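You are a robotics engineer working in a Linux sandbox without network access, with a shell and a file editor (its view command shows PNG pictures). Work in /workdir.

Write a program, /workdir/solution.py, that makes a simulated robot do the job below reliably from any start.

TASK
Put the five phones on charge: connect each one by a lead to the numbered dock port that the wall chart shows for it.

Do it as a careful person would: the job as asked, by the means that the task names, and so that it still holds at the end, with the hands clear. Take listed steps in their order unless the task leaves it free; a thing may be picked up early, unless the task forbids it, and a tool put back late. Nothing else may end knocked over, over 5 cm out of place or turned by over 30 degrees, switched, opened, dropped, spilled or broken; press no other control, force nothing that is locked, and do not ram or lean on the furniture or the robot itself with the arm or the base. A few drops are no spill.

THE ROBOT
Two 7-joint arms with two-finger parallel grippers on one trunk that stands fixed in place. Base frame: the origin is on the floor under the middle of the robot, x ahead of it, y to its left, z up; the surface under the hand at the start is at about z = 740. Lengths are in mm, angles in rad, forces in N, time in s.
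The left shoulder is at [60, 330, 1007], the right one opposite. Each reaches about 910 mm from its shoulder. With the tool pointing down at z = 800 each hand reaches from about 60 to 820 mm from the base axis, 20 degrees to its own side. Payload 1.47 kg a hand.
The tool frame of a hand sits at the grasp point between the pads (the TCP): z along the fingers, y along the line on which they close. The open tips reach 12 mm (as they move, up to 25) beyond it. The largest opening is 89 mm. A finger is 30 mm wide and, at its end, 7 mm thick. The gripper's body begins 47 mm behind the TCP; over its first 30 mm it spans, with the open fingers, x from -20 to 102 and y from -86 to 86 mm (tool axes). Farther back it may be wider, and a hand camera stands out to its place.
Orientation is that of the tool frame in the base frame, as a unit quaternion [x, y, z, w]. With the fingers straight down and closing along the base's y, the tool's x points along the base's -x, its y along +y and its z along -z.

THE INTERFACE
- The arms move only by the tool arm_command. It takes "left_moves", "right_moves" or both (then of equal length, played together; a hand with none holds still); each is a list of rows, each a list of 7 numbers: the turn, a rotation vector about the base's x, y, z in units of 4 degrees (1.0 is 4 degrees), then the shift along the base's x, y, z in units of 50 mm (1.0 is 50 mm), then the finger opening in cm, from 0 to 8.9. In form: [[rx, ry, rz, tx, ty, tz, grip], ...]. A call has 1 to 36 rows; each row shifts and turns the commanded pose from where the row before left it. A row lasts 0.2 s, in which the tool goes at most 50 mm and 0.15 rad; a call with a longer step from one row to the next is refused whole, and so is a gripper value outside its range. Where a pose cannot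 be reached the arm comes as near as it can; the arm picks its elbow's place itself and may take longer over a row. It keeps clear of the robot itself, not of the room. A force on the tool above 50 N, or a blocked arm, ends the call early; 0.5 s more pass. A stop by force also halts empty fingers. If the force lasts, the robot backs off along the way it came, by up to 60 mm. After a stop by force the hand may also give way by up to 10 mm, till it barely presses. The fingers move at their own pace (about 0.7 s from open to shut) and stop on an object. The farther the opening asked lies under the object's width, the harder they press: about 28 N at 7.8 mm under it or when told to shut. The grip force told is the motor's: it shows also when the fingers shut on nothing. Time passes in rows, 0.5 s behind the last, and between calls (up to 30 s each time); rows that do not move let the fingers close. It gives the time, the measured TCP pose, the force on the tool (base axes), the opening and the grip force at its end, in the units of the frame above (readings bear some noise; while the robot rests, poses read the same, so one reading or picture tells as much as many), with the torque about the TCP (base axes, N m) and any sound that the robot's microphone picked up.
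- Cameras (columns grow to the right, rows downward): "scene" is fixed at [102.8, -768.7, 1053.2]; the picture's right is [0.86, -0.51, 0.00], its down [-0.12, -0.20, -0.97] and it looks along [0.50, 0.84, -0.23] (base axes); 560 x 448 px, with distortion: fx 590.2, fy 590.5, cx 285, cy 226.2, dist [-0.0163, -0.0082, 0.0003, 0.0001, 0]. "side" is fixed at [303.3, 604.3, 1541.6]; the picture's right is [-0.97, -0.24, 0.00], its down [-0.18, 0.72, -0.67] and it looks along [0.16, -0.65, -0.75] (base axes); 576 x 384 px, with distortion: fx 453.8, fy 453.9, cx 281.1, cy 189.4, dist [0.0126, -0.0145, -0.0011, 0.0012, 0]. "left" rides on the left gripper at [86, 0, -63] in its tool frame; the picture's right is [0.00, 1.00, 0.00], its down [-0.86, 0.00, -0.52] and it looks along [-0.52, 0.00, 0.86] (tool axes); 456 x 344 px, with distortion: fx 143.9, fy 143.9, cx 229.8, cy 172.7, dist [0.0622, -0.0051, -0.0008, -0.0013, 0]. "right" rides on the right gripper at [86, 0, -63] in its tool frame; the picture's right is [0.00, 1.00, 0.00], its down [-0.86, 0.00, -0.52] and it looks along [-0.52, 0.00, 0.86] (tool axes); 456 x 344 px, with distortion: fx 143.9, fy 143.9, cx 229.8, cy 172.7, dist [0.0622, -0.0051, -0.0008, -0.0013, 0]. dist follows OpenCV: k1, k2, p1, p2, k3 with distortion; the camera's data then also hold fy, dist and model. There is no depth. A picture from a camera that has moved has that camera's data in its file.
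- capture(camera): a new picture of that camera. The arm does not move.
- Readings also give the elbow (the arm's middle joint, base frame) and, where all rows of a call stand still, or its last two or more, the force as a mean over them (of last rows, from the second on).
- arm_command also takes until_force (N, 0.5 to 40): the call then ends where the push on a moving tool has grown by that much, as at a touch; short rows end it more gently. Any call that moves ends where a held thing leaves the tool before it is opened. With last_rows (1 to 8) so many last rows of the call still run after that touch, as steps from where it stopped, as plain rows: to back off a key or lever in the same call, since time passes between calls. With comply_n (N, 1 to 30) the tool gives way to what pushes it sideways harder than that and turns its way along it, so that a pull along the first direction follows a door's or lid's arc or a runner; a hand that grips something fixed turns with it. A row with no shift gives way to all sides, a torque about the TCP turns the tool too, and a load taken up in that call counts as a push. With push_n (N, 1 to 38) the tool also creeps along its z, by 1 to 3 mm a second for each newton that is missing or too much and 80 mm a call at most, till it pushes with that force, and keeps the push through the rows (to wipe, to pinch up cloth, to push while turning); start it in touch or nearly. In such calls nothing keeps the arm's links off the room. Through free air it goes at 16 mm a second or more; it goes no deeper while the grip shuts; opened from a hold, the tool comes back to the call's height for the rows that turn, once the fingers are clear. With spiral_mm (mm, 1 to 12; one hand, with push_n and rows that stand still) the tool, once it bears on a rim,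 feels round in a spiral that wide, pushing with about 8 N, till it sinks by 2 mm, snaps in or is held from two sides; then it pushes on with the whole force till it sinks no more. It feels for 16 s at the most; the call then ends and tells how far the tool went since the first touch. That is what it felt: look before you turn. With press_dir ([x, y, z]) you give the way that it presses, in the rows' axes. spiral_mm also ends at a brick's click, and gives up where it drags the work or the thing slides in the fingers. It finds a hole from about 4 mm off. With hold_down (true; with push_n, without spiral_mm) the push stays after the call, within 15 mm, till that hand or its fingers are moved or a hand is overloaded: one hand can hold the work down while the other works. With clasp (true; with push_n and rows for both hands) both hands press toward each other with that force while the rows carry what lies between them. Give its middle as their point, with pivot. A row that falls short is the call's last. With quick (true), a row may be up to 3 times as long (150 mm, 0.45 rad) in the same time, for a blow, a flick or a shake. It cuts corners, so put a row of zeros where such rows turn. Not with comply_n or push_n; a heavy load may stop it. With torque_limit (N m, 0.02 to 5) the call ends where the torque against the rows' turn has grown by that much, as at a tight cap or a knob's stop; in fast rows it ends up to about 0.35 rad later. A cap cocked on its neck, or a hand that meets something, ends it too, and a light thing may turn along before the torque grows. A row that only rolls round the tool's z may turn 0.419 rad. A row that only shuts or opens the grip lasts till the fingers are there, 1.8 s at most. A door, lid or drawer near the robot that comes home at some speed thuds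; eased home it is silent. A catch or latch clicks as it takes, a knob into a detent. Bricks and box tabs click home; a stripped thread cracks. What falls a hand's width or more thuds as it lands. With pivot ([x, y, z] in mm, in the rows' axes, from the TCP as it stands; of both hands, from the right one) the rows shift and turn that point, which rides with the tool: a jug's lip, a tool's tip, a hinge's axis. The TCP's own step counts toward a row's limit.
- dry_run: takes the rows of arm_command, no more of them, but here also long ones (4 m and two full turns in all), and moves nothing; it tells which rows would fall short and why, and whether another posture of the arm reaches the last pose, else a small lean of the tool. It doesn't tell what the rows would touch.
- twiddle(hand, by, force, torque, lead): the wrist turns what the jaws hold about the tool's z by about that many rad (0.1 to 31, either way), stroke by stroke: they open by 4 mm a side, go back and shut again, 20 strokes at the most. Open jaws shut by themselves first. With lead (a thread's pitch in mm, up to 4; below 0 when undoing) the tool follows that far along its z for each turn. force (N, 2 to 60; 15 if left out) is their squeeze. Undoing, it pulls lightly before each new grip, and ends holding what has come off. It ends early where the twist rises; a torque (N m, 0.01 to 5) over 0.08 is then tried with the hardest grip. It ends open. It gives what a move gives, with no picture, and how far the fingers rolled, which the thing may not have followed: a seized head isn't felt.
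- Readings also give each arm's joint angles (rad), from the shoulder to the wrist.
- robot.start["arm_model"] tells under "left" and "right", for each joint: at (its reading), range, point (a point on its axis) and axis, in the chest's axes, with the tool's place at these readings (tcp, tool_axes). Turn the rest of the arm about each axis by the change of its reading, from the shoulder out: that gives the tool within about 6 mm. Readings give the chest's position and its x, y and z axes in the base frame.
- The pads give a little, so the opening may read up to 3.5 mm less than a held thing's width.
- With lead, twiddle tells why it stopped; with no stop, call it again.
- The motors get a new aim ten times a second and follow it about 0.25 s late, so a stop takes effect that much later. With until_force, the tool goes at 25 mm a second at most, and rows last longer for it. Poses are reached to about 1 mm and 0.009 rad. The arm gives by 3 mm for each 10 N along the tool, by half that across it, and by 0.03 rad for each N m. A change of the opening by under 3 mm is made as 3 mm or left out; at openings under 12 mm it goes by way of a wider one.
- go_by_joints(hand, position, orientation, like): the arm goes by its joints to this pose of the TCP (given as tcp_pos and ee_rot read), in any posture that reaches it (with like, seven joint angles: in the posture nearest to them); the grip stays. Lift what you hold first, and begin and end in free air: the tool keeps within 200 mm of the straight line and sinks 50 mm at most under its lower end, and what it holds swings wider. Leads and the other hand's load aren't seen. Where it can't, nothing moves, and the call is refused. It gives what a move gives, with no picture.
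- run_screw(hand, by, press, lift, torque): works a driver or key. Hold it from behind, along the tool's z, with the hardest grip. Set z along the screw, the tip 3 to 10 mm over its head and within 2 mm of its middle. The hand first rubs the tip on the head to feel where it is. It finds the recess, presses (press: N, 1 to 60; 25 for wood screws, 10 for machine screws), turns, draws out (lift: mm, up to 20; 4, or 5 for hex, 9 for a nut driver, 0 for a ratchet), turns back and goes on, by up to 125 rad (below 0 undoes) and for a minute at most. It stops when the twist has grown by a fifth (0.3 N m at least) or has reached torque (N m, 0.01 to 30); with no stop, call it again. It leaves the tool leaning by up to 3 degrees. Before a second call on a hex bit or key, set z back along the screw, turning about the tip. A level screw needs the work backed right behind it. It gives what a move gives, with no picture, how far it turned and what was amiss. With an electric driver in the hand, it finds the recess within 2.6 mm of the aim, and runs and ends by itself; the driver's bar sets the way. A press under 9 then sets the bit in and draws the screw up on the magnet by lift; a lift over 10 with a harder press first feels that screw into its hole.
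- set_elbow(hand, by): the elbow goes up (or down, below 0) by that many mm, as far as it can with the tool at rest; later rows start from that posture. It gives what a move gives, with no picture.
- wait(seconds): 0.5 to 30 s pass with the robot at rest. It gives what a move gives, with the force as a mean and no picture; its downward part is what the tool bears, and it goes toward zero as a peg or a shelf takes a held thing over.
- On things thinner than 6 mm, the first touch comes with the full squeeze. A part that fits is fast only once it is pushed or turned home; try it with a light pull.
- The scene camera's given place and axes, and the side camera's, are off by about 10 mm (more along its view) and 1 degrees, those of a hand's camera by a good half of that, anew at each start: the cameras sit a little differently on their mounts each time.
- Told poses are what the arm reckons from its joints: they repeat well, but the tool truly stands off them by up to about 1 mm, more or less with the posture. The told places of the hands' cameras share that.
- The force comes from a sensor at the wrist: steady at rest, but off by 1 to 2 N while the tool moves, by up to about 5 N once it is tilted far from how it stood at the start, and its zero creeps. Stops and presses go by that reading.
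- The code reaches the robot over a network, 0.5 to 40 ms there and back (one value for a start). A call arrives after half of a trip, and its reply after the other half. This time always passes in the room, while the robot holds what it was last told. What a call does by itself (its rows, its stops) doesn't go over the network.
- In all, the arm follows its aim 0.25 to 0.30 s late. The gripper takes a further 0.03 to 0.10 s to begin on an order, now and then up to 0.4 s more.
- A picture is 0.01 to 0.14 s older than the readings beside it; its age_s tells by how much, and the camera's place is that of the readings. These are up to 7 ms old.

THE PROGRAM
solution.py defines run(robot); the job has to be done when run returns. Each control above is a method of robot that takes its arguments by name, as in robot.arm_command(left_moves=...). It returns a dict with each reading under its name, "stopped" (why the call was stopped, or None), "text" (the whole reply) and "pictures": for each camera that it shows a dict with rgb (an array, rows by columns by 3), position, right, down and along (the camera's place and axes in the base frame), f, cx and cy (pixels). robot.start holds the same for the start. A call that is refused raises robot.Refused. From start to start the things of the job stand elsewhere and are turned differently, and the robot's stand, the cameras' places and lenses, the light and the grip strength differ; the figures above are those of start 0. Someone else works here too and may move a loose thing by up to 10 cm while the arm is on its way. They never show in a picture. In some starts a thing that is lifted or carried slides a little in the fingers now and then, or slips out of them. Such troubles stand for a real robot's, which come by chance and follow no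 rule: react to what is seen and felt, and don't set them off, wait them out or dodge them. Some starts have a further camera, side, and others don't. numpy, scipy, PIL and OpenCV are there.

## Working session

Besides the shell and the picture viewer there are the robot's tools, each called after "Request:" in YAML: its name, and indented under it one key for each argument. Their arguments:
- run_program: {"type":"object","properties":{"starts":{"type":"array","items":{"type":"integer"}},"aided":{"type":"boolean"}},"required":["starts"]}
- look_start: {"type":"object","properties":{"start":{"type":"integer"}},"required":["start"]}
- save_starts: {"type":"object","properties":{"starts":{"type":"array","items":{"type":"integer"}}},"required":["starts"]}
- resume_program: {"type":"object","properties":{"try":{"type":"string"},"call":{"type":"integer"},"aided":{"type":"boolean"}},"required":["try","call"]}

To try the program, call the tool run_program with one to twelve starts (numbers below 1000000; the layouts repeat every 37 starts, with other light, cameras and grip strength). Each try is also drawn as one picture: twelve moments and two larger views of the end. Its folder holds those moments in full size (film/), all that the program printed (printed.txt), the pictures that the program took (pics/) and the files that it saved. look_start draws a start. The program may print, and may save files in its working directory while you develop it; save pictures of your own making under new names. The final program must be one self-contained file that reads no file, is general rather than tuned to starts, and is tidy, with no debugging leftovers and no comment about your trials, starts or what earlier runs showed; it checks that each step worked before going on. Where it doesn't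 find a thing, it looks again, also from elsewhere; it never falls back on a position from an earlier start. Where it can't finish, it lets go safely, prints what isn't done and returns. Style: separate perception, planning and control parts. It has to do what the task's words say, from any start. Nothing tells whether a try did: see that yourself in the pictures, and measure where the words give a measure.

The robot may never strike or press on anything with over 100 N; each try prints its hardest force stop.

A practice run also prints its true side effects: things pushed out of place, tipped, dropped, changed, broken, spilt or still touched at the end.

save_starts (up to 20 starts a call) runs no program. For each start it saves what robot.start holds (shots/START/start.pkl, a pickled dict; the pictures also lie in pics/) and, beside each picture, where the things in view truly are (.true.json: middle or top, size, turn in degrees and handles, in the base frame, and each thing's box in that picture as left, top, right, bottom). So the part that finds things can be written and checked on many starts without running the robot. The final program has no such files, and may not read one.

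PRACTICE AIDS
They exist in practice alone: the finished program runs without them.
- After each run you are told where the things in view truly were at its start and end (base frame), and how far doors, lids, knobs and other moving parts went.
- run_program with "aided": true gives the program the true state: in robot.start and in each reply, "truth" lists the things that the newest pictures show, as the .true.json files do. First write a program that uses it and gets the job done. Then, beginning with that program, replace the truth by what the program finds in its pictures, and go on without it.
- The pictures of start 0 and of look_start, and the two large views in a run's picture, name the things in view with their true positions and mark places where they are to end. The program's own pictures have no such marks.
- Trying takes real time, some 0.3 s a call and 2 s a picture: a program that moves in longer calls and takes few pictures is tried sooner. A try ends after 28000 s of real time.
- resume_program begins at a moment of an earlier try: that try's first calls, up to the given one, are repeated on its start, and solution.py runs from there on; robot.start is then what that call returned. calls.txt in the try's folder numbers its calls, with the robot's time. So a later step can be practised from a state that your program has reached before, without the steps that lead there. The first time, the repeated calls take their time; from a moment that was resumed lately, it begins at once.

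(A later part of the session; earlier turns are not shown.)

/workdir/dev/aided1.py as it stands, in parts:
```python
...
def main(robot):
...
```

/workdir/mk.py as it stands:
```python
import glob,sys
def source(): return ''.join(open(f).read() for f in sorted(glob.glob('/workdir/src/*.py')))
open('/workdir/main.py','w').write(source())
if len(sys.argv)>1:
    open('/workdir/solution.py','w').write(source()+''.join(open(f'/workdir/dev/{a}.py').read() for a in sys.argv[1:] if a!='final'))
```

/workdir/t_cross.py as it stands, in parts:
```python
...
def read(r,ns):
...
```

```bash
cd /workdir && cat src/50_plan.py
```

```text
# ======================================================================================
# Planning
# ======================================================================================

FINGER_GAP = 3.2            # between each open finger and the plug
CROWDED = 15.0              # mm^2 of other things in the fingers' way
WAITING_X = -72.0           # how far before the dock a plug is laid down
DRAWN_BACK_X = -125.0       # and how far if another plug needs the port before it
LANE_REACH = 38.0           # how far to either side of its socket a cord gets in the fingers' way
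SPARE_ROOM = 16.0           # the leftmost lead waits this much further out, which leaves its neighbour room
ASTRAY = 14.0               # a plug this far from its lane is moved
ELBOW_ROOM = 24.0           # that a plug keeps from its neighbours and their cords
LONG_SPAN = 200.0           # a cord between sockets this far apart runs over the waiting plugs
MOST_TURN = 100.0           # of a held plug, at one go
MOST_SKEW = 5.0             # of a plug in its socket
PATIENCE = 2                # setbacks after which other plugs get their turn


@dataclass(eq=False)
class Task:
    """One plug, the socket that it has to go into, and the lane (its y) where it waits till then.

    `under` holds the leads that lie on top of its lead.
    """
    lead: Lead
    kind: PlugKind
    socket: np.ndarray
    socket_name: str
    lane: float
    under: set = field(default_factory=set)
    plug: Plug = None
    joined: bool = False
    shifts: int = 0
    setbacks: int = 0

    @property
    def seated_place(self):
        """Where the plug's middle is when it is home."""
        return self.socket + [self.kind.travel - self.kind.tip, 0, 0]

    @property
    def lost(self):
        return not self.joined and self.plug is None

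    def __str__(self):
        return f"{self.lead.name} lead's {self.kind.name} plug into {self.socket_name}"


def plan_tasks(bays, port_of, plugs):
    """Give each phone the nearest lead that fits its socket, and make a task of each plug."""
    cost = np.zeros((BAYS, BAYS))
    for (row, lead), (column, bay) in product(enumerate(LEADS), enumerate(bays)):
        ys = [plug.centre[1] for plug in plugs if plug.lead is lead]
        cost[row, column] = (1e6 * abs(bay.socket_width - lead.phone_plug.tip_width)
                             + ((np.mean(ys) - PHONE_Y[column]) ** 2 if ys else 0.0))
    tasks = []
    for lead, bay in zip(LEADS, linear_sum_assignment(cost)[1]):
        phone = np.array([PHONE_FACE_X, PHONE_Y[bay], PHONE_SOCKET_Z])
        port = np.array([0.0, PORT_Y[port_of[bay]], PORT_Z])
        lane = phone[1] + (SPARE_ROOM if bay == 0 else 0.0)
        tasks += [Task(lead, lead.phone_plug, phone, f"phone {bay + 1} from the left", lane),
                  Task(lead, WIDE, port, f"port {port_of[bay] + 1}", lane + PITCH / 2)]
    for task in tasks:
        task.plug = next((plug for plug in plugs if plug.lead is task.lead and plug.kind is task.kind), None)
    return tasks


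@dataclass
class Hold:
    """A place to shut the fingers: on a plug, or on its cord.

    With a run-in, the fingers come down at its first pose and push other cords away as they slide along it.
    """
    pose: Pose          # on the table under the TCP, with x towards the plug's tip
    width: float
    on_plug: bool = True
    run_in: tuple = ()
    crowding: float = 0.0       # how much of other things lies where the fingers come down (mm^2)

    @property
    def clean(self):
        return self.on_plug and self.crowding < CROWDED

    @property
    def opening(self):
        return max(self.width + 2 * FINGER_GAP, 13.0)

    @property
    def entry(self):
        return self.way[0]

    @property
    def way(self):
        return [replace(self, pose=pose, run_in=()) for pose in (*self.run_in, self.pose)]

    def hand(self, flip=0.0, roll=0.0):
        """The hand there, with the finger ends on the table. A flip of 180 has it facing back."""
        return self.pose @ Pose(FINGER_LENGTH * UP, hand_axes(flip, 0, roll))

    def footprint(self):
        """Points of the table that have to be clear for the fingers to take nothing else."""
        half = np.array([FINGER_WIDTH / 2 + 2, self.opening / 2 + FINGER_THICKNESS + 1])
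        return self.pose.outer(plane_grid([*-half, 0], [0, 1, 0], [1, 0, 0], 2 * half[::-1] + 1, 1.0))


def plug_hold(plug):
    return Hold(plug.pose @ level_pose(plug.kind.grip, 0, 0, 0), plug.width)


def cord_holds(cord):
    """Holds along a traced cord, from the plug outwards."""
    holds = []
    for middle in range(4, len(cord) - 3):
        chord = cord[middle - 3] - cord[middle + 3]
        place = cord[middle - 3:middle + 4].mean(axis=0)
        holds.append(Hold(level_pose(*place[:2], 0, np.degrees(np.arctan2(chord[1], chord[0]))), CORD_WIDTH, False))
    return holds


def hits_fixture(hold, tasks):
    """Whether the fingers, on their way down, would meet the dock or a plug in its socket."""
    y = np.arange(-280.0, 320.0, 4.0)
    solid = [np.c_[0 * y, y, 0 * y + PHONE_SOCKET_Z + 7]]
    for task in tasks:
        if task.joined:
            x = np.arange(-48.0, 0.0, 3.0)
            half = np.where(x > -28, task.kind.width, RELIEF_WIDTH) / 2
            solid += [task.socket + np.c_[x, side * half, 0 * x + task.kind.height / 2] for side in (1, -1)]
    along, across, height = np.abs(hold.pose.inner(np.concatenate(solid))).T
    outline = hold.opening / 2 + np.interp(height, *FINGER_PROFILE)
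    return bool(((along < FINGER_WIDTH / 2 + 2) & (across < outline + 1)).any())


def hits_bottle(hand, bottle, behind=CAMERA_IN_HAND[0]):
    """Whether a low hand, from its fingers back to its camera, comes too near these points of the spray bottle."""
    parts = hand.outer(np.linspace([0, 0, 0], [behind, 0, 0], 4))
    return bool((np.linalg.norm(bottle[:, None, :2] - parts[:, :2], axis=-1) < 42).any())


def run_ins(plug, tasks):
    """The ways on which open fingers can slide to a plug: from ahead of it, and astride its cord."""
    hold = plug_hold(plug)
    ahead, behind = ([hold.pose @ level_pose(way * distance, 0, 0, 0) for distance in range(6, most, 6)]
                     for way, most in ((1, 55), (-1, 25)))
    ways = [] if hits_fixture(hold, tasks) else [()]
    for poses in (ahead, behind + [other.pose for other in cord_holds(plug.cord)]) if ways else ():
        for count, pose in enumerate(poses):
            if hits_fixture(replace(hold, pose=pose), tasks) or pose.axes[:, 0] @ hold.pose.axes[:, 0] < 0.4:
                break
            ways.append(tuple(poses[count::-2]))
    return ways


def choose_hold(patch, task, tasks):
    """The best hold on the plug, or else a free one on its cord, or None."""
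    clutter = patch.clutter(task.plug) | ~patch.known
    holds = [replace(plug_hold(task.plug), run_in=run_in) for run_in in run_ins(task.plug, tasks)]
    holds += [hold for hold in cord_holds(task.plug.cord) if not hits_fixture(hold, tasks)]
    holds = [replace(hold, crowding=float(patch.sample(clutter, hold.entry.footprint(), outside=1.0).sum()))
             for hold in holds]

    def cost(hold):
        far = np.linalg.norm(hold.entry.pose.origin - plug_hold(task.plug).pose.origin)
        if hold.clean:
            return far / 8 + hold.crowding / 2 if hold.run_in else 0.0
        return far / 8 + (45 + hold.crowding / 2 if hold.on_plug else 30 + hold.crowding)

    safe = [hold for hold in holds if hold.crowding < (4 if hold.on_plug else 1) * CROWDED]
    return min(safe if task.setbacks < PATIENCE else holds, key=cost, default=None)


def mouth_pose(task, grip_height):
    """The hand with the plug's tip just at its socket; it took the plug at a TCP height."""
    kind = task.kind
    return Pose(task.socket + [kind.grip - kind.tip, 0, grip_height - kind.height / 2], hand_axes())


def ready_to_connect(task, hold):
    """Whether the plug can go from this hold into its socket, without being laid down better first."""
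    return (hold.clean and (not hold.run_in or task.shifts > 0)
            and not task.plug.on_edge and abs(task.plug.yaw) < MOST_TURN)


def sits_well(task, seen):
    """Whether a plug that is seen at its socket is straight and all the way in."""
    return task.seated_place[0] - seen.centre[0] < 0.75 * task.kind.travel and abs(seen.yaw) < MOST_SKEW


def partner(task, tasks):
    return next(other for other in tasks if other.lead is task.lead and other is not task)


def loose_others(task, tasks):
    return [other for other in tasks if other is not task and other.plug is not None]


def moved(plug, x, y, yaw):
    """The plug in a new place, with its cord running on to where it lay before."""
    pose = level_pose(x, y, 0, yaw)
    cord = np.r_[pose.outer([[plug.kind.rear - RELIEF_LENGTH - 15, 0, 0]]), plug.cord[-1:]]
    return replace(plug, centre=pose.origin, yaw=yaw, on_edge=False, cord=cord)


def laid_at(plug, y, x=WAITING_X):
    """The plug lying in the lane at y, turned towards the dock as far as a wrist can at one go."""
    return moved(plug, x, y, plug.yaw - np.clip(plug.yaw, -MOST_TURN, MOST_TURN))


def carried(plug, hand_before, hand_after):
    """The plug after a hand has moved it."""
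    pose = hand_after @ hand_before.inverse() @ plug.pose
    return moved(plug, *pose.origin[:2], float(np.degrees(np.arctan2(pose.axes[1, 0], pose.axes[0, 0]))))


def left_of(plug, other):
    """How far a plug lies to the left of another, judged beside the one that is further from the dock."""
    x = min(plug.centre[0], other.centre[0])
    return plug.y_at(x) - other.y_at(x)


def crossed(task, place, tasks):
    """The tasks whose loose plugs this one's passes on its way to a place."""
    return [other for other in loose_others(task, tasks) if left_of(task.plug, other.plug) * left_of(place, other.plug) < 0]


def squeeze(task, place, tasks):
    """By how much a place for the plug falls short of the room and the side that it should have of each other.

    The plugs have to end in the order of their lanes. But a lead can't be lifted over
    one that lies on top of it: the two would be wound round each other.
    """
    short = [0.0]
    for other in loose_others(task, tasks):
        side = left_of(task.plug, other.plug) if other.lead in task.under else task.lane - other.lane
        short.append(max(ELBOW_ROOM - np.sign(side) * left_of(place, other.plug), 0.0))
    return float(np.linalg.norm(short))


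def carry_height(task, start_y, place, tasks):
    """How high to lift a plug on its way to a place, to clear loose plugs and the cords of joined ones."""
    low, high = sorted((start_y, place.centre[1]))
    return max([45.0 if crossed(task, place, tasks) else 18.0]
               + [other.socket[2] + 12 for other in tasks if other.joined and low + 20 < other.socket[1] < high - 20])


def free_place(patch, task, wish, tasks, dragged):
    """The place nearest to the wished one where the fingers will find the plug free.

    A plug that is dragged doesn't get over other cords, so its own has to lie clear of them there.
    """
    clutter = patch.clutter(task.plug)
    room = cv2.distanceTransform(np.uint8(~clutter), cv2.DIST_L2, 5) * patch.step
    others = without_specks(clutter & (patch.evidence[task.lead] < 0), 40 / patch.step ** 2)
    trail = plane_grid([-95, -9, 0], [0, 1, 0], [1, 0, 0], (20, 80), 2.0)

    def cost(place):
        clear = patch.sample(room, plug_hold(place).footprint()[::3, ::3], outside=10.0)
        fouled = patch.sample(others, place.pose.outer(trail)).mean() if dragged else 0.0
        short = 0.0 if dragged else squeeze(task, place, tasks) / ELBOW_ROOM
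        return (np.linalg.norm((place.centre - wish.centre) * [0.6, 1, 0]) / 10 + 80 * fouled + 8 * short * (1 + short)
                + np.interp(clear.min(), [0, 10], [7, 0]) + 15 * np.interp(clear, [0, 6], [1, 0]).mean())

    xs = np.arange(max(wish.centre[0] - 60, DRAWN_BACK_X - 40), wish.centre[0] + 11, 10)
    return min((laid_at(task.plug, wish.centre[1] + dy, x) for x, dy in product(xs, range(-48, 49, 4))), key=cost)


def others_between(task, one_y, other_y, tasks):
    """The tasks, besides this one, whose loose plugs lie between two places along the dock."""
    low, high = sorted((one_y, other_y))
    return [other for other in loose_others(task, tasks) if low < other.plug.centre[1] < high]


def span(task, tasks):
    """From where to where along the dock the lead will run."""
    return sorted((task.socket[1], partner(task, tasks).socket[1]))


def has_to_wait(task, tasks):
    """Whether this is a wide plug whose lead would stretch across loose plugs, or wind round a loose lead."""
    low, high = span(task, tasks)
    passed = [other for other in loose_others(task, tasks)
              if other.kind is WIDE and (other.lane - task.lane) * (task.socket[1] - other.lane) > 0]
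    return task.kind is WIDE and (any(other.lead in task.under for other in passed)
                                  or high - low > LONG_SPAN and bool(others_between(task, low, high, tasks)))


def blockers(task, tasks):
    """The tasks whose loose plugs this one's cord would bury behind its socket, or that kept it from being taken."""
    return [other for other in loose_others(task, tasks)
            if abs(other.plug.centre[1] - task.socket[1]) < LANE_REACH and other.plug.centre[0] > (WAITING_X + DRAWN_BACK_X) / 2
            or task.setbacks > other.setbacks and np.linalg.norm(other.plug.centre - task.plug.centre) < ELBOW_ROOM + 4]


def waiting_place(task, tasks, due=None):
    """The plug lying in its lane, drawn back if another plug gets that lane's port first."""
    earlier = [other for other in tasks
               if other is not task and (other.joined or other is due or has_to_wait(task, tasks))]
    taken = any(abs(other.socket[1] - task.lane) < LANE_REACH for other in earlier)
    return laid_at(task.plug, task.lane, DRAWN_BACK_X if taken else WAITING_X)


def next_to_spread(tasks):
    """The next task to lay nearer to its lane and the place for its plug, or None twice.

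    First come the moves that set two plugs in the right order, then those that get all the way.
    """
    moves = []
    for task in tasks:
        if task.plug is None or task.shifts + task.setbacks > PATIENCE + 1:
            continue
        goal = waiting_place(task, tasks)

        def off(place):
            return np.linalg.norm((place.centre - goal.centre) * [0.25, 1, 0])

        def cost(place):
            return off(place) + squeeze(task, place, tasks) ** 2 / 4

        place = goal
        if squeeze(task, goal, tasks) > 0:
            low, high = sorted((task.plug.centre[1], task.lane))
            places = product(np.arange(low - PITCH, high + PITCH, 4), np.linspace(WAITING_X, DRAWN_BACK_X, 3))
            place = min((laid_at(task.plug, y, x) for y, x in places), key=cost)
        sorts = bool(crossed(task, place, tasks)) and squeeze(task, place, tasks) < ELBOW_ROOM / 3
        there = off(place) < ASTRAY
        if sorts or off(task.plug) > ASTRAY and cost(task.plug) - cost(place) > ASTRAY - there * ASTRAY:
            moves.append(((not (sorts or there), task.setbacks, not sorts, cost(place) - cost(task.plug)), task, place))
    return min(moves, key=lambda move: move[0], default=(None,) * 3)[1:]


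def leads_on(lead, crossings):
    """The leads that lie on top of this one. That is mostly told by the crossings near the plugs."""
    def weight(upper, lower):
        return sum(crossing.sure * 0.5 ** (min(crossing.depth.values()) / 50) for crossing in crossings
                   if crossing.upper is upper and crossing.lower is lower)

    return {other for other in LEADS if weight(other, lead) - weight(lead, other) > 0.04}


def comb(row, crossings):
    """How to undo the crossings of two leads, whose tasks are in the order of their plugs: a cost, and the swaps.

    If two neighbouring plugs have the same first crossing, it goes when the upper one is lifted over the lower.
    """
    if not crossings:
        return 0.0 if row[0].lead is row[1].lead else np.inf, []
    ways = [(np.inf, [])]
    for index, (left, right) in enumerate(zip(row, row[1:])):
        one, two = (min(crossings, key=lambda crossing: crossing.depth[task.lead, task.kind]) for task in (left, right))
        if one is two and left.lead is not right.lead:
            swap = (left, right) if one.upper is left.lead else (right, left)
            cost, later = comb([*row[:index], right, left, *row[index + 2:]], [rest for rest in crossings if rest is not one])
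            cost += sum(one.depth[task.lead, task.kind] for task in swap)
            ways.append((cost, later[1:] if later[:1] == [swap] else [swap] + later))
    return min(ways, key=lambda way: (way[0] == np.inf, len(way[1]), way[0]))


def hooked_pairs(tasks, crossings):
    """For each two neighbouring leads that are hooked into each other, the swaps that free them."""
    row = sorted((task for task in tasks if task.plug is not None), key=lambda task: -task.plug.centre[1])
    hooked = {}
    for four in (row[first:first + 4] for first in range(len(row) - 3)):
        pair = frozenset(task.lead for task in four)
        shared = [crossing for crossing in crossings if {crossing.upper, crossing.lower} == pair]
        if len({crossing.upper for crossing in shared if crossing.sure > 0.5}) == 2:
            cost, swaps = comb(four, shared)
            if swaps and cost < np.inf:
                hooked[pair] = swaps
    return hooked


def next_step(tasks):
    """The next task, and the place to lay its plug at (None if it is to go into its socket).

    The wide plugs go in from right to left, each straight from its lane: one that is laid down
    beyond its own cord won't lie flat. The phones that a lead runs past get their plugs before.
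    """
    def trouble(task):
        return max(end.setbacks for end in (task, partner(task, tasks)) if not end.joined) // (PATIENCE + 1)

    def rank(task):
        return trouble(task), task.kind is not WIDE, has_to_wait(task, tasks), task.lane

    def step_towards(due):
        low, high = span(due, tasks)
        for task in loose:
            if due.kind is WIDE and task.kind is not WIDE and low <= task.lane <= high and trouble(task) <= trouble(due):
                return step_towards(task)
        for task in sorted(blockers(due, tasks), key=rank):
            if task.kind is due.kind and rank(task)[:3] <= rank(due)[:3] and not blockers(task, tasks):
                return step_towards(task)
            if max(task.shifts, task.setbacks) <= PATIENCE:
                return task, waiting_place(task, tasks, due)
        return due, None

    loose = sorted((task for task in tasks if task.plug is not None), key=rank)
    return step_towards(loose[0]) if loose else (None, None)
```

```bash
cd /workdir && cat src/60_control.py
```

```text
# ======================================================================================
# Control
# ======================================================================================

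class Arm:
    """One arm, with its camera. Poses and forces are given in `frame`.

    Rows are relative to the commanded pose, so that pose is tracked as `aim`.
    """

    MAX_ROWS = 36
    MAX_TURN = 0.12

    def __init__(self, robot, side):
        self.robot, self.side = robot, side
        self.sign = 1 if side == "left" else -1
        self.kinematics = Kinematics(robot.start, side)
        self.reply = robot.start
        self.frame, self.mount = level_pose(0, 0, TABLE_HEIGHT, 0), np.zeros(6)
        self.aim = self.pose
        self.opening = min(self.width, 89.0)
        self.parked = False
        self.heard_pop = False
        self.table_heights = [0.7]

    def work_in(self, frame):
        self.aim, self.frame = frame.inverse() @ self.frame @ self.aim, frame

    def _call(self, control, **arguments):
        self.reply = control(**arguments)
        self.heard_pop |= self.heard("pop")

    def _read(self, name):
        return self.reply[f"{self.side}_{name}"]

    @property
    def pose_in_base(self):
        return Pose(self._read("tcp_pos"), Rotation.from_quat(self._read("ee_rot")).as_matrix())

    @property
    def pose(self):
        return self.frame.inverse() @ self.pose_in_base

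    @property
    def width(self):
        return float(self._read("width"))

    @property
    def force(self):
        return self.reply.get(f"{self.side}_mean force", self._read("contact_force")) @ self.frame.axes

    def heard(self, sound):
        return sound in str(self.reply.get("heard", ""))

    def room(self, poses):
        """How far the joints stay from their limits along the poses (rad); below 0 if out of reach."""
        found = [self.kinematics.posture(self.frame @ pose) for pose in poses]
        if None in found or any(np.abs(one[0] - two[0]).max() > 2.8 for one, two in zip(found, found[1:])):
            return -1.0
        return min(room for _, room in found)

    def strain(self, pose):
        """How far each joint is from its place in the easy posture for a pose (rad)."""
        found = self.kinematics.posture(self.frame @ pose)
        return np.full(7, np.inf) if found is None else np.abs(found[0] - self._read("joint angles"))

    def _rows(self, poses, step):
        rows, last = [], self.aim
        for pose in poses:
            shift = self.frame.axes @ (pose.origin - last.origin)
            spin = self.frame.axes @ Rotation.from_matrix(pose.axes @ last.axes.T).as_rotvec()
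            count = int(max(1, np.ceil(np.linalg.norm(shift) / step),
                            np.ceil(np.linalg.norm(spin) / self.MAX_TURN)))
            row = np.r_[np.degrees(spin) / 4 / count, shift / 50 / count, self.opening / 10]
            rows += [row.tolist()] * count
            last = pose
        return rows

    def move(self, *poses, step=35.0, opening=None, rest=0, pressing=False, mend=True, **options):
        """Go straight through the poses; tells whether the last one was reached without a stop."""
        if opening is not None:
            self.opening = float(np.clip(opening, 0, 89))
        rows = self._rows(poses, step) + [[0.0] * 6 + [self.opening / 10]] * rest
        for first in range(0, len(rows), self.MAX_ROWS):
            self._call(self.robot.arm_command, **{f"{self.side}_moves": rows[first:first + self.MAX_ROWS]}, **options)
            if self.reply["stopped"] or "out of reach" in self.reply["text"]:
                self.aim = self.pose
                return False
        if poses:
            self.aim = poses[-1]
        if not pressing:
            goal, error = self.aim, self.pose.origin - self.aim.origin
            if np.linalg.norm(error) > 4.0:
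                self.aim = self.pose
                return mend and self.move(goal, step=step, rest=rest, mend=False, **options)
            self.aim = goal.shifted(0.25 * error)
        return True

    def shift(self, by, **options):
        return self.move(self.aim.shifted(by), **options)

    def rise_to(self, height, **options):
        return self.aim.origin[2] >= height - 2 or self.move(self.aim.at_height(height), **options)

    def set_opening(self, opening, **options):
        self.move(opening=opening, rest=2, **options)

    def travel(self, pose):
        """Go through free air by the joints, into an easy posture; tells whether it got there."""
        goal = self.frame @ pose
        found = self.kinematics.posture(goal)
        if found is None:
            return False
        try:
            self._call(self.robot.go_by_joints, hand=self.side, position=goal.origin.tolist(),
                       orientation=Rotation.from_matrix(goal.axes).as_quat().tolist(), like=found[0].tolist())
        except self.robot.Refused:
            return self.strain(pose)[6] < 2.0 and self.move(pose)
        arrived = not self.reply["stopped"] and np.linalg.norm(self.pose.origin - pose.origin) < 4.0
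        self.aim = pose if arrived else self.pose
        return arrived

    def look(self):
        picture = self.robot.capture(camera=self.side)["pictures"][self.side]
        return View(picture, self.pose_in_base, self.width, self.frame, self.mount)


class Arms:
    """Both arms. One works over the table at a time, while the other waits at its side."""

    CLEAR_HEIGHT = 100.0        # of the TCP: the fingers pass over the dock and its cords
    TRAVEL_HEIGHT = 200.0

    def __init__(self, robot):
        self.left, self.right = Arm(robot, "left"), Arm(robot, "right")

    def __iter__(self):
        return iter((self.left, self.right))

    @property
    def busy(self):
        return self.right if self.left.parked else self.left

    def best_for(self, *poses):
        """The arm that goes through the poses most easily, or None."""
        rooms = {arm: arm.room(poses) for arm in self}
        middle = np.mean([pose.origin[1] for pose in poses])
        arm = max(rooms, key=lambda arm: min(rooms[arm], 0.3) + arm.sign * middle / 2000)
        return arm if rooms[arm] > 0.03 else None

    def _above(self, arm, pose):
        """A pose at travelling height over this one, drawn back towards the robot if the arm needs that."""
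        above = pose.at_height(max(pose.origin[2], self.TRAVEL_HEIGHT))
        choices = [above.shifted([-back, 0, 0]) for back in (0, 40, 80)]
        return next((choice for choice in choices if arm.room([choice.shifted([15, 0, 15])]) > 0), choices[-1])

    def _lift(self, arm):
        arm.rise_to(self.CLEAR_HEIGHT)
        if arm.aim.origin[2] < self.TRAVEL_HEIGHT - 2:
            arm.move(self._above(arm, arm.aim))

    def park(self, arm):
        if not arm.parked:
            self._lift(arm)
            rest = Pose([330, 500 * arm.sign, TABLE_HEIGHT + 280], hand_axes(30 * arm.sign))
            arm.parked = arm.travel(arm.frame.inverse() @ rest)

    def bring(self, arm, pose, opening=None):
        """Take an empty hand to a pose over the table; tells whether it got there."""
        self.park(self.right if arm is self.left else self.left)
        if not arm.parked:
            arm.rise_to(self.CLEAR_HEIGHT)
            if arm.strain(pose).max() < 1.3 and arm.move(pose, opening=opening, rest=1):
                return True
            self._lift(arm)
        arm.parked = False
        return arm.travel(self._above(arm, pose)) and arm.move(pose, opening=opening, rest=1)


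def touch_down(arm, height, force):
    """Lower the hand till it touches something; returns the height of the finger ends there."""
    arm.move(arm.aim.at_height(height + 6), step=5, until_force=force + 2)
    if not arm.reply["stopped"]:
        arm.move(arm.aim.at_height(height - 4), step=1.2, until_force=force)
    return arm.pose.origin[2] - FINGER_LENGTH


def feel_table(arm):
    """Set the finger ends down and just lift them again. Returns how much higher than usual they met something."""
    height = touch_down(arm, FINGER_LENGTH, 3.0)
    rest = height - np.median(arm.table_heights)
    if rest < CORD_WIDTH:
        arm.table_heights.append(height)
    arm.shift(0.7 * UP)
    return rest


def ease(arm, axes):
    """Let go of the push and the side loads, so that the hand merely holds what it grips."""
    arm.move(Pose(arm.pose.origin, axes), step=4, rest=2, pressing=True)


def push_home(arm, mouth, kind, depth=-3.0):
    """Push the held plug in, from `depth` on. At `mouth` its tip just meets the socket.

    The hand gives way to side loads. Returns "home", or else "rim" or "jammed" with the hand drawn back.
    """
    start = mouth.shifted([depth, 0, 0])
    arm.move(start, step=5, rest=2)
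    zero, felt, touch = arm.force, np.zeros(3), np.inf
    for stroke in (4,) + (3,) * 13:
        arm.shift([stroke, 0.35 * felt[1], 0.22 * felt[2]], step=1.5, rest=2, pressing=True)
        felt, depth = arm.force - zero, arm.pose.origin[0] - mouth.origin[0]
        if arm.heard("snap"):
            ease(arm, mouth.axes)
            return "home"
        touch = min(touch, depth) if -felt[0] > 2.5 else touch
        at_rim = depth - touch < 1.6 and depth < kind.travel - 2
        if -felt[0] > (19 if at_rim else 38) or depth > kind.travel + 5 or arm.width < kind.width - 4:
            break
    ease(arm, mouth.axes)
    arm.move(Pose([start.origin[0], *arm.aim.origin[1:]], start.axes), step=2, until_force=12)
    return "rim" if at_rim else "jammed"


def let_go(arm):
    """Open the fingers just enough and draw them back, without lifting a plug or a cord that clings to them."""
    arm.set_opening(max(arm.width + 2 * FINGER_GAP, 13.0) if arm.opening == 0 else arm.opening)
    back = -arm.aim.axes[:, 2]
    arm.shift(9 * back, step=5, until_force=5)
    for retry, wider in enumerate((8, 6, 6, 12, 24)):
        clear = arm.aim.shifted(back * (Arms.CLEAR_HEIGHT + 5 - arm.aim.origin[2]) / back[2] - [3, 0, 0])
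        if arm.move(clear, step=5, until_force=5, opening=arm.opening + wider):
            return
        if retry:
            arm.shift(np.clip(3 * arm.force * [1, 1, 0], -10, 10), step=4, until_force=5)


def lay_down(arm, hand, lift):
    """Bring what the hand holds low over the table to a new pose, and let go. Returns where that was."""
    above = max(arm.aim.origin[2], FINGER_LENGTH + lift)
    arm.move(arm.aim.at_height(above), hand.at_height(above), step=6, until_force=7)
    touch_down(arm, FINGER_LENGTH, 2.5)
    reached = arm.pose
    let_go(arm)
    return reached
```

```bash
cd /workdir && cat src/70_job.py
```

```text
# ======================================================================================
# The job
# ======================================================================================

class GiveUp(Exception):
    """The job can't be carried on."""


class Job:
    DOCK_LOOKS = ((420, 60, 190), (340, 0, 230), (500, 160, 210), (460, -60, 170))
    LABEL_LOOKS = ((-110, 70, 135, 0, 30), (-45, 170, 95, 0, 22), (-55, 20, 90, 30, 22),
                   (-55, 110, 90, -30, 22), (-70, 90, 120, 0, 0))
    CHART_LOOKS = ((70, 20, 345, 55), (30, 60, 330, 60), (80, 90, 380, 50))
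    SURVEY_ROWS = ((-40, (215, 75, -65, -205)), (-130, (290, 150, 10, -130, -260)), (15, (285, 145, 5, -135, -250)))
    BACK_ROW = (-160, (215, 75, -65, -205))
    AIMS = ((0, 0), (0, 1.4), (1.4, 0.7), (-1.4, 0.7), (0, 2.8), (0, -1.4), (2.8, 0), (-2.8, 0))
    SWAP_MOVES = ((0, -0.3, -55), (1, 0.2, -110), (0, 0.9, -55))    # which plug, how far across, and its x
    MOST_HOOKS = 6
    MOST_STEPS = 36

    def __init__(self, robot):
        self.arms = Arms(robot)
        self.bays = self.port_of = None
        self.tasks = []
        self.doubted = []
        self.bottle = np.zeros((0, 3))

    # ---- getting to know the bench

    def find_dock(self):
        arm = self.arms.left
        for x, y, z in self.DOCK_LOOKS:
            self.arms.bring(arm, Pose([x, y, z], hand_axes(0, 35)), opening=24)
            dock, _ = search_dock(arm.look(), level_pose(x + 130, 0, 0, 0), (150, 240), np.arange(-12, 13, 3), 3.0)
            for _ in range(3):
                self.arms.bring(arm, dock @ Pose([-125, 0, 165], hand_axes(0, 35)))
                before, (dock, contrast) = dock, search_dock(arm.look(), dock, (40, 130), np.arange(-4, 5), 2.0)
                if contrast > 0.3 and np.linalg.norm(dock.origin - before.origin) < 50:
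                    return arm.frame @ dock
        raise GiveUp("the dock wasn't found")

    def calibrate_arm(self, arm):
        """Tie the arm and its camera to the dock. Returns the views of the labels."""
        for spread in (0, 25, -25):
            views = []
            for x, y, z, yaw, tilt in self.LABEL_LOOKS + ((-95, 100, 85, 0, -25),):
                pose = Pose([x - abs(spread) / 2, arm.sign * y + spread, z], hand_axes(arm.sign * yaw, tilt))
                arm.move(pose, rest=1) if views else self.arms.bring(arm, pose, opening=24)
                views.append(arm.look())
            frame, mount, misfit = calibrate(views[:-1], views[-1], arm.frame)
            if misfit < 0.45:
                arm.work_in(frame)
                arm.mount = mount
                return [view.place(frame, mount) for view in views[:-1]]
        raise GiveUp(f"the {arm.side} camera couldn't be tied to the dock")

    def read_assignment(self, label_views):
        """The bays, and for each phone the bay of its port."""
        arm = self.arms.right
        for x, y, z, tilt in self.CHART_LOOKS:
            self.arms.bring(arm, Pose([x, -y, z], hand_axes(0, tilt)))
            bays, columns = read_bays(label_views), read_chart(arm.look())
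            port_of = bays and columns and match_chart(bays, columns)
            if port_of:
                return bays, port_of
        raise GiveUp("the chart couldn't be matched to the dock")

    def lay_flat(self, view, low, high, step):
        hidden = [joined_plug_corners(task.kind, task.socket) for task in self.tasks if task.joined]
        patch = TablePatch(view, low, high, step, hidden)
        self.bottle = np.r_[self.bottle, patch.bottle]
        return patch

    def in_passing(self, things, y_of):
        """Things along the dock, in the order that takes the fewest changes of arm."""
        busy = self.arms.busy
        return sorted(things, key=lambda thing: (y_of(thing) * busy.sign < 0, abs(y_of(thing) - busy.aim.origin[1])))

    def survey(self, x, ys):
        """Look the table over from above a row of places along the dock."""
        patches = []
        for y in self.in_passing(ys, float):
            arm = self.arms.left if y > 0 else self.arms.right
            if self.arms.bring(arm, Pose([x, y, 135], hand_axes(0, -15))):
                patches.append(self.lay_flat(arm.look(), (-280, y - 150), (0, y + 150), 0.8))
        return patches

    def locate(self, patches, lead):
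        """The lead's loose plugs by kind, as far as the patches show them."""
        loose = {task.kind: task.plug for task in self.tasks if task.lead is lead and not task.joined}
        others = [task.plug.centre for task in self.tasks if task.lead is not lead and task.plug is not None]
        return locate_ends(patches, lead, loose, self.doubted + others)

    def update_plugs(self, patches):
        for lead in LEADS:
            found = self.locate(patches, lead)
            for task in self.tasks:
                if task.lead is lead:
                    task.plug = found.get(task.kind)

    def search(self):
        """Find the loose plugs anew, and look from further places while any is missing. Returns the patches."""
        patches = []
        for row in self.SURVEY_ROWS:
            patches += self.survey(*row)
            self.update_plugs(patches)
            if not any(task.lost for task in self.tasks):
                break
        return patches

    @property
    def plugs(self):
        return [task.plug for task in self.tasks if task.plug is not None]

    def study_tangle(self, patches):
        """Note which leads lie on which. Returns their crossings."""
        crossings = find_crossings(patches + self.survey(*self.BACK_ROW), self.plugs)
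        for task in self.tasks:
            task.under = leads_on(task.lead, crossings)
        return crossings

    def prepare(self):
        dock = self.find_dock()
        label_views = []
        for arm in self.arms:
            arm.work_in(dock)
            label_views += self.calibrate_arm(arm)
            dock = arm.frame
        self.bays, self.port_of = self.read_assignment(label_views)
        patches = self.survey(*self.SURVEY_ROWS[0])
        plugs = [plug for lead in LEADS
                 for plug in locate_ends(patches, lead, {WIDE: None, lead.phone_plug: None}).values()]
        self.tasks = plan_tasks(self.bays, self.port_of, plugs)
        self.update_plugs(patches)
        self.study_tangle(self.search() if any(task.lost for task in self.tasks) else patches)

    # ---- handling one plug

    def inspect(self, task):
        """Look straight down at the plug, and measure it and its neighbours anew. Returns the patch, or None."""
        for _ in range(3):
            expected = task.plug
            yaw = float(np.clip(wrap(2 * expected.yaw) / 2, -40, 40))
            over = Pose(expected.centre + 45 * heading(yaw) + 105 * UP, hand_axes(yaw, -12))
            if hits_bottle(over, self.bottle, behind=0):
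                over = over.shifted(60 * UP)
            arm = self.arms.best_for(over, mouth_pose(task, FINGER_LENGTH)) or self.arms.best_for(over)
            if arm is None or not self.arms.bring(arm, over, opening=plug_hold(expected).opening):
                return None
            patch = self.lay_flat(arm.look(), expected.centre[:2] - [130, 140], expected.centre[:2] + [130, 140], 0.5)
            near = [other for other in loose_others(task, self.tasks) if abs(other.plug.centre[1] - expected.centre[1]) < 125]
            found = {lead: self.locate([patch], lead) for lead in {other.lead for other in (task, *near)}}
            if task.kind not in found[task.lead]:
                self.doubted.append(expected.centre)
                return None
            task.plug = measure_plug(patch, found[task.lead][task.kind])
            for other in near:
                seen = found[other.lead].get(other.kind)
                if seen is not None and seen.fit > 0.5:
                    other.plug = seen
            if np.linalg.norm(task.plug.centre - expected.centre) < 30:
                return patch
        return None

    def grip(self, arm, hold, flip=0.0):
        """Shut the fingers at a hold, unless they stand on more than a cord. Returns how high they stand."""
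        if not self.arms.bring(arm, hold.entry.hand(flip).at_height(Arms.CLEAR_HEIGHT), opening=hold.opening):
            return np.inf
        rest = feel_table(arm)
        if hold.run_in and rest < 7.0:
            arm.move(*(part.hand(flip).at_height(arm.aim.origin[2]) for part in hold.way[1:]), step=4, until_force=6)
            rest = rest if rest < 1.8 else feel_table(arm)
        if rest < CORD_WIDTH + 0.8:
            arm.set_opening(0)
        return rest

    def insert(self, arm, task):
        """Carry the held plug to its socket and push it home. Tells whether it went in."""
        mouth = mouth_pose(task, arm.pose.origin[2])
        near = mouth.shifted([-14, 0, 0])
        if not arm.move(arm.aim.at_height(88), mouth.shifted([-30, 0, 0]).at_height(88), near,
                        step=5, rest=1, until_force=12):
            return False
        for dy, dz in self.AIMS:
            if arm.width < task.kind.width - 4:
                return False
            outcome = push_home(arm, mouth.shifted([0, dy, dz]), task.kind)
            if outcome != "rim":
                break
        if outcome != "home":
            arm.move(near, step=5)
        return outcome == "home"

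    def connect(self, arm, task, hold, fallback):
        """Take the plug and put it into its socket, or else lay it at a place. Tells whether it went in."""
        rest = self.grip(arm, hold)
        taken = arm.pose
        if rest < 1.8 and abs(arm.width - task.kind.width) < 1.8:
            task.joined = self.insert(arm, task)
        if task.joined or arm.opening > 0 or arm.width < 2:
            let_go(arm)
        else:
            lift = carry_height(task, arm.aim.origin[1], fallback, self.tasks)
            task.plug = carried(task.plug, taken, lay_down(arm, plug_hold(fallback).hand(), lift))
        if task.joined:
            task.plug, self.doubted = None, []
        return task.joined

    def relay(self, task, hold, place):
        """Move the plug to another place on the table. Tells whether it was lifted there, and alone."""
        goal = replace(hold, pose=place.pose @ task.plug.pose.inverse() @ hold.pose)
        roll = (40.0 if task.shifts % 2 else -40.0) if task.plug.on_edge and hold.clean else 0.0
        for flip in (0.0, 180.0):
            hands = hold.entry.hand(flip), hold.hand(flip), goal.hand(flip, roll)
            arm = self.arms.best_for(*hands)
            if arm is None or any(hits_bottle(hand, self.bottle) for hand in hands):
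                continue
            self.grip(arm, hold, flip)
            if arm.opening > 0 or arm.width < 1:
                let_go(arm)
                return False
            lifted = hold.on_plug and abs(arm.width - hold.width) < 1.8
            lift = carry_height(task, arm.aim.origin[1], place, self.tasks) if lifted else 0.0
            for other in crossed(task, place, self.tasks) if lifted else ():
                other.under |= {task.lead} - {other.lead}
            task.plug = carried(task.plug, arm.pose, lay_down(arm, hands[2], lift))
            task.shifts += lifted
            return lifted
        return False

    def take_step(self, task, place):
        """Connect the plug, or lay it at a place. Tells whether all went as planned."""
        patch = self.inspect(task)
        if patch is None:
            return False
        if place is None and next_step(self.tasks)[0] is not task:
            return True
        plug, hold = task.plug, choose_hold(patch, task, self.tasks)
        if hold is None:
            return False
        x, y, _ = (place or waiting_place(task, self.tasks)).centre
        if not hold.clean:
            x = np.clip(plug.centre[0] - 15, DRAWN_BACK_X, WAITING_X)
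            y = np.clip(y, plug.centre[1] - 40, plug.centre[1] + 40)
        goal = free_place(patch, task, laid_at(plug, y, x), self.tasks, dragged=not hold.clean)
        if place is not None and not plug.on_edge and np.linalg.norm(goal.centre - plug.centre) < 8:
            task.shifts += 1
            return True
        if place is None and ready_to_connect(task, hold) and not hits_bottle(hold.entry.hand(), self.bottle):
            arm = self.arms.best_for(hold.entry.hand(), hold.hand(), mouth_pose(task, FINGER_LENGTH))
            if arm is not None:
                return self.connect(arm, task, hold, goal)
        return self.relay(task, hold, goal)

    def attempt(self, task, place):
        """Take a step, and look the table over if it didn't go as planned. Tells whether it did."""
        done = self.take_step(task, place)
        task.setbacks += not done
        if not done or task.joined and any(other.lost for other in self.tasks):
            self.search()
        return done

    def spread_out(self):
        """Lay each plug in its own lane. Returns the patches that show them there."""
        patches = []
        while True:
            task, place = next_to_spread(self.tasks)
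            if task is not None:
                self.attempt(task, place)
                patches = []
            elif not patches:
                patches = self.search()
            else:
                break
        for task in self.tasks:
            task.shifts = task.setbacks = 0
        return patches

    def swap(self, upper, lower):
        """Make two neighbouring plugs change lanes, the upper passing over the lower. Tells whether they did."""
        start, end = upper.lane, lower.lane
        for task in (upper, lower):
            task.under -= {upper.lead, lower.lead}
        for which, share, x in self.SWAP_MOVES:
            task = (upper, lower)[which]
            task.lane = start + share * (end - start)
            if not any(task.plug is not None and self.attempt(task, laid_at(task.plug, task.lane, x)) for _ in range(3)):
                return False
        upper.lane, lower.lane = end, start
        return lower.plug is not None and left_of(upper.plug, lower.plug) * (end - start) > 0

    def unhook(self, swaps):
        """Free two leads of each other. They may change places by that, so the phones are shared out anew."""
        for upper, lower in swaps:
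            if not self.swap(upper, lower):
                break
        under = {(task.lead, task.kind): task.under for task in self.tasks}
        self.tasks = plan_tasks(self.bays, self.port_of, self.plugs)
        for task in self.tasks:
            task.under = under[task.lead, task.kind]

    def sort_leads(self):
        """Lay the leads side by side, each before its phone and free of the others."""
        tried = []
        while True:
            crossings = self.study_tangle(self.spread_out())
            hooked = hooked_pairs(self.tasks, crossings)
            pair = min(hooked, key=tried.count, default=None)
            if pair is None or tried.count(pair) > PATIENCE or len(tried) == self.MOST_HOOKS:
                return
            tried.append(pair)
            self.unhook(hooked[pair])

    # ---- checking the work

    def look_at_joint(self, task):
        """The plug as it is seen at its socket, or None if it doesn't show there."""
        for x, aside in ((55, 0), (40, 30), (40, -30)):
            over = Pose([x, task.socket[1] + aside, 110], hand_axes(0, -12))
            arm = self.arms.best_for(over)
            if arm is not None and self.arms.bring(arm, over):
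                seen = measure_joint(arm.look(), task.lead, task.kind, task.seated_place)
                if seen is not None:
                    return seen
        return None

    def press_in(self, task, seen):
        """Feel for a plug at its socket, set it straight and push it in. Tells whether it was there."""
        mouth = mouth_pose(task, FINGER_LENGTH + 1.5)
        hold = plug_hold(seen or Plug(task.lead, task.kind, task.seated_place, 0.0))
        hand = hold.hand().at_height(mouth.origin[2])
        arm = self.arms.best_for(hand)
        if arm is None or not self.arms.bring(arm, hand.at_height(105), opening=hold.opening):
            return False
        if arm.move(hand, step=4, until_force=4):
            arm.set_opening(0)
        there = abs(arm.width - task.kind.width) < 1.8
        if there:
            arm.move(Pose([hand.origin[0], *mouth.origin[1:]], mouth.axes), step=1, until_force=20, pressing=True)
            arm.move(mouth.shifted([task.kind.travel + 14, 0, 0]), step=0.8, until_force=26, pressing=True)
            ease(arm, mouth.axes)
        let_go(arm)
        return there

    def check_joints(self):
        """Tells whether every plug that went in is still home. Those that have left are sought anew."""
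        for arm in self.arms:
            arm.heard_pop = False
        sound = True
        for task in self.in_passing([task for task in self.tasks if task.joined], lambda task: task.socket[1]):
            seen = self.look_at_joint(task)
            if seen is None or not sits_well(task, seen):
                sound = False
                task.joined = self.press_in(task, seen) or seen is not None
        if any(task.lost for task in self.tasks):
            self.search()
        return sound

    def connect_all(self):
        rounds = 0
        for _ in range(self.MOST_STEPS):
            if any(arm.heard_pop for arm in self.arms):
                self.check_joints()
            task, place = next_step(self.tasks)
            if task is not None:
                self.attempt(task, place)
            elif rounds == 3 or self.check_joints() and all(task.joined for task in self.tasks):
                return
            else:
                rounds += 1


def run(robot):
    job = Job(robot)
    try:
        job.prepare()
        job.sort_leads()
        job.connect_all()
    except (GiveUp, robot.Refused) as reason:
        print(f"Stopped: {reason}.")
    for arm in job.arms:
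        if arm.opening == 0:
            lay_down(arm, arm.aim, 0.0)
        job.arms.park(arm)
    for task in job.tasks:
        if not task.joined:
            print(f"Not done: {task}.")
    if not job.tasks:
        print("Not done: no phone is on charge.")
```

```bash
cd /workdir && python mk.py && cat > tmp/lint.py <<'E'
import ast,re,collections
src=open('/workdir/main.py').read()
t=ast.parse(src)
used=collections.Counter()
for n in ast.walk(t):
    if isinstance(n,ast.Name) and isinstance(n.ctx,ast.Load): used[n.id]+=1
    if isinstance(n,ast.Attribute) and isinstance(n.ctx,ast.Load): used[n.attr]+=1
defs=[]
for n in ast.walk(t):
    if isinstance(n,(ast.FunctionDef,ast.ClassDef)): defs.append(n.name)
    if isinstance(n,ast.Name) and isinstance(n.ctx,ast.Store): defs.append(n.id)
    if isinstance(n,ast.Attribute) and isinstance(n.ctx,ast.Store): defs.append(n.attr)
    if isinstance(n,(ast.Import,ast.ImportFrom)):
        for a in n.names: defs.append(a.asname or a.name)
print('unused',sorted({d for d in defs if not used[d]}))
# unused args / locals per function
for f in ast.walk(t):
    if isinstance(f,ast.FunctionDef):
        loads={n.id for n in ast.walk(f) if isinstance(n,ast.Name) and isinstance(n.ctx,ast.Load)}
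        st={n.id for n in ast.walk(f) if isinstance(n,ast.Name) and isinstance(n.ctx,ast.Store)}|{a.arg for a in f.args.args}
        u=[s for s in st if s not in loads and s not in('_','self')]
        if u: print(f.name,u)
L=src.split('\n')
print(len(L),collections.Counter(min(len(l)//5*5,140) for l in L if len(l)>100))
for i,l in enumerate(L):
    if len(l)>120: print(i+1,len(l),l.strip()[:70])
E
python tmp/lint.py; ls; ls runs 2>/dev/null | tail -3
```

```text
unused ['_', '__iter__', '__matmul__', '__post_init__', '__str__', 'minimize', 'run']
1902 Counter({100: 48, 105: 43, 110: 29, 115: 17, 120: 8, 125: 4})
633 126 self.traces[name] = cv2.GaussianBlur(np.float32(np.maximum(self.eviden
846 121 return ((colour[max(index - 12, 0):index + 13] - foreign) @ (own - for
1090 124 return [other for other in loose_others(task, tasks) if left_of(task.p
1157 128 if abs(other.plug.centre[1] - task.socket[1]) < LANE_REACH and other.p
1219 126 cost, later = comb([*row[:index], right, left, *row[index + 2:]], [res
1254 121 if due.kind is WIDE and task.kind is not WIDE and low <= task.lane <= 
1663 126 near = [other for other in loose_others(task, self.tasks) if abs(other
1799 121 if not any(task.plug is not None and self.attempt(task, laid_at(task.p
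__pycache__
cam.py
data.py
dev
e1.py
ed.py
explib.py
fit1.py
lay.py
main.py
mk.py
ok.py
pics
pr.sh
runs
rv.py
sh.py
shots
sm.py
solution.py
src
src_028
src_orderW
src_phones_first
src_pre_comb
src_pre_hook
src_pre_stack
start0
t_cal.py
t_chart.py
t_close.py
t_comb.py
t_crop.py
t_cross.py
t_ev.py
t_hold.py
t_joint.py
t_lay.py
t_pitch.py
t_pl.py
t_plan.py
t_plug.py
t_post.py
t_push.py
t_reg.py
t_seq.py
t_skew.py
t_tk.py
t_top.py
t_trace.py
t_under.py
tmp
tools.py
029_start247
029_start249
029_start251
```

```bash
cd /workdir && cat ok.py; d=$(ls -d */029_start251 2>/dev/null | head -1); echo $d; grep -n -B3 -A3 REFUSED $d/printed.txt | cut -c1-260; d=$(ls -d */029_start249 | head -1); grep -n -B3 -A3 "out of reach" $d/printed.txt | cut -c1-260
```

```text
# final-state check from the last truth that the run's pictures held
import sys,glob,re
for d in sorted(glob.glob('/workdir/runs/'+sys.argv[1])):
    t=open(d+'/log.txt').read()
    print(d.split('/')[-1], int(d.split('start')[1])%37, 'NOTDONE' if 'Not done' in t or 'Trace' in t else '', {k:len(re.findall(k,t)) for k in ('thud','pop','passed its limit','out of reach','left the tool','REFUSED','PRESS','PUSH ','SWAP FAILED') if re.search(k,t)})
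runs/029_start251
```

```bash
cd /workdir && grep -n -B4 -A4 REFUSED runs/029_start251/log.txt | cut -c1-300; echo; grep -n -B4 -A4 "out of reach" runs/029_start249/log.txt | cut -c1-300; cat dev/wrap.py | head -80; cat ed.py
```

```text
604-   #480 arm l t833 [552.4, -10.0, 849.1] [0.2, 12.0, 0.1] F [0.5, 0.1, -0.8] w 26.4 q -2.2 
605-   #481 shot 60 left look_at_joint
606-JOINT grey wide [ 1.2 -0.2] 0.0 0.71
607-   #482 arm l t834 [552.4, -10.8, 939.3] [0.4, 12.0, 0.2] F [0.6, -0.2, -0.4] w 26.4 q -2.3 
608:   REFUSED go_by_joints it found no way there; nothing moved
609-   #483 arm l t839 [330.9, 498.8, 1021.1] [30.3, -0.3, 0.2] F [0.8, 0.1, -0.4] w 26.4 q -2.4 
610-   #484 go_ r t842 [552.1, -62.5, 939.4] [-0.1, 12.3, -0.1] F [-0.7, 0.4, 0.9] w 30.0 q [-0.2, 0.7, 1.0, 1.4, -0.4, 1.5, -2.4] 
611-   #485 arm r t844 [552.2, -63.2, 848.8] [-0.1, 12.2, -0.0] F [-0.3, 0.1, 1.4] w 30.0 q -2.4 
612-   #486 shot 61 right look_at_joint

454-   #355 arm l t618 [430.0, 285.4, 765.5] [18.2, -0.3, -0.1] F [0.4, 0.1, -1.0] w 22.5 q -3.0 TOUCH
455-   #356 arm l t619 [430.2, 285.2, 766.7] [18.1, -0.5, -0.1] F [0.3, 0.3, -1.0] w 22.5 q -3.0 
456-   #357 arm l t620 [430.1, 285.2, 766.6] [18.1, -0.3, -0.2] F [0.25, 0.24, -1.04] w 15.9 q -3.0 
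457-RELAY to [-72. 328.   0.]   rest 0.4 width 15.9 crowding 0 run [0. 0.]
458:   #358 arm l t623 [464.7, 311.4, 782.6] [2.3, -0.1, 0.1] F [0.4, 0.1, -1.1] w 15.9 q -3.1 left hand out of reach, approached as far as the arm can: row 12 (row 12: joint 3, 7 at its end (1 is at the shoulder); short by 6.0 mm and 0.035 rad)
459-   #359 arm l t624 [464.8, 311.4, 770.1] [2.3, 0.1, 0.6] F [0.5, 0.1, -0.9] w 15.9 q -3.1 
460-   #360 arm l t626 [465.1, 311.3, 766.6] [2.3, 0.1, 0.6] F [0.3, 0.2, -0.7] w 15.9 q -3.1 TOUCH
461-   #361 arm l t627 [465.2, 311.3, 766.5] [2.3, 0.1, 0.6] F [0.32, 0.22, -0.71] w 21.9 q -3.1 
462-   #362 arm l t628 [464.9, 311.4, 776.1] [2.3, 0.1, 0.6] F [0.4, 0.0, -1.0] w 21.9 q -3.1 


# ---- development recorder
import sys as _sys, pickle as _pickle, traceback as _tb, time as _time
class _Rec:
    def __init__(s, robot):
        s.r = robot; s.start = robot.start; s.Refused = robot.Refused; s.n = 0; s.calls = 0; s.last = robot.start; s.tag = ''; s.truth = {}
        for t in robot.start.get('truth') or []: s.truth[t['name']] = t
    def __getattr__(s, name):
        f = getattr(s.r, name)
        def call(**k):
            try: r = f(**k)
            except s.Refused as e:
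                print('   REFUSED', name, str(e)[:300]); raise
            s.calls += 1
            for t in r.get('truth') or []: s.truth[t['name']] = t
            if name == 'capture':
                s.n += 1; c = k['camera']
                tag = s.tag or _sys._getframe(2).f_code.co_name
                _pickle.dump(dict(pic=r['pictures'][c], truth=r.get('truth'), state={a: b for a, b in s.last.items() if a not in ('pictures', 'text', 'truth')}, cam=c, tag=tag), open(f'shot_{s.n:03d}_{c}_{tag}.pkl', 'wb'))
                print(f'   #{s.calls} shot {s.n} {c} {tag}')
            elif name == 'dry_run': print('   dry', r['text'][:200])
            else:
                s.last = r; h = k.get('hand') or ('left' if 'left_moves' in k else 'right')
                R = Rotation.from_quat(r[h + '_ee_rot']).as_matrix() @ np.diag([-1., 1, -1])
                ex = [l for l in r['text'].split('\n') if l and not l.startswith(('left_', 'right_', 'chest', 'time_s', 'right joints', 'left joints', 'stops so far'))]
                ex = ['TOUCH' if 'changed by as much' in l else l for l in ex]
                print(f"   #{s.calls} {name[:3]} {h[0]} t{r['time_s']:.0f}", r[h + '_tcp_pos'], Rotation.from_matrix(R).as_euler('ZYX', degrees=True).round(1).tolist(), 'F', r.get(h + '_mean force', r[h + '_contact_force']), 'w', r[h + '_width'], 'q', np.round(r[h + '_joint angles'], 1).tolist() if name != 'arm_command' else round(r[h + '_joint angles'][6], 1), ' | '.join(ex)[:160])
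            return r
        return call
_run = globals().get('run')
def run(robot):
    _sys.stdout = open('log.txt', 'w', buffering=1); t0 = _time.time()
    try: (globals().get('dev_run') or _run)(_Rec(robot))
    except Exception: _tb.print_exc(file=_sys.stdout)
    print('REAL', round(_time.time() - t0), 'cpu', round(_time.process_time()))
def sub(f,*pairs):
    f='/workdir/src/'+f if '/' not in f else f
    s=open(f).read()
    for a,b in zip(pairs[::2],pairs[1::2]):
        assert s.count(a)==1,(f,a,s.count(a))
        s=s.replace(a,b)
    open(f,'w').write(s)
def between(f,a,b,new):
    f='/workdir/src/'+f
    s=open(f).read(); i=s.index(a); j=s.index(b,i) if b else len(s)
    open(f,'w').write(s[:i]+new+s[j:])
```

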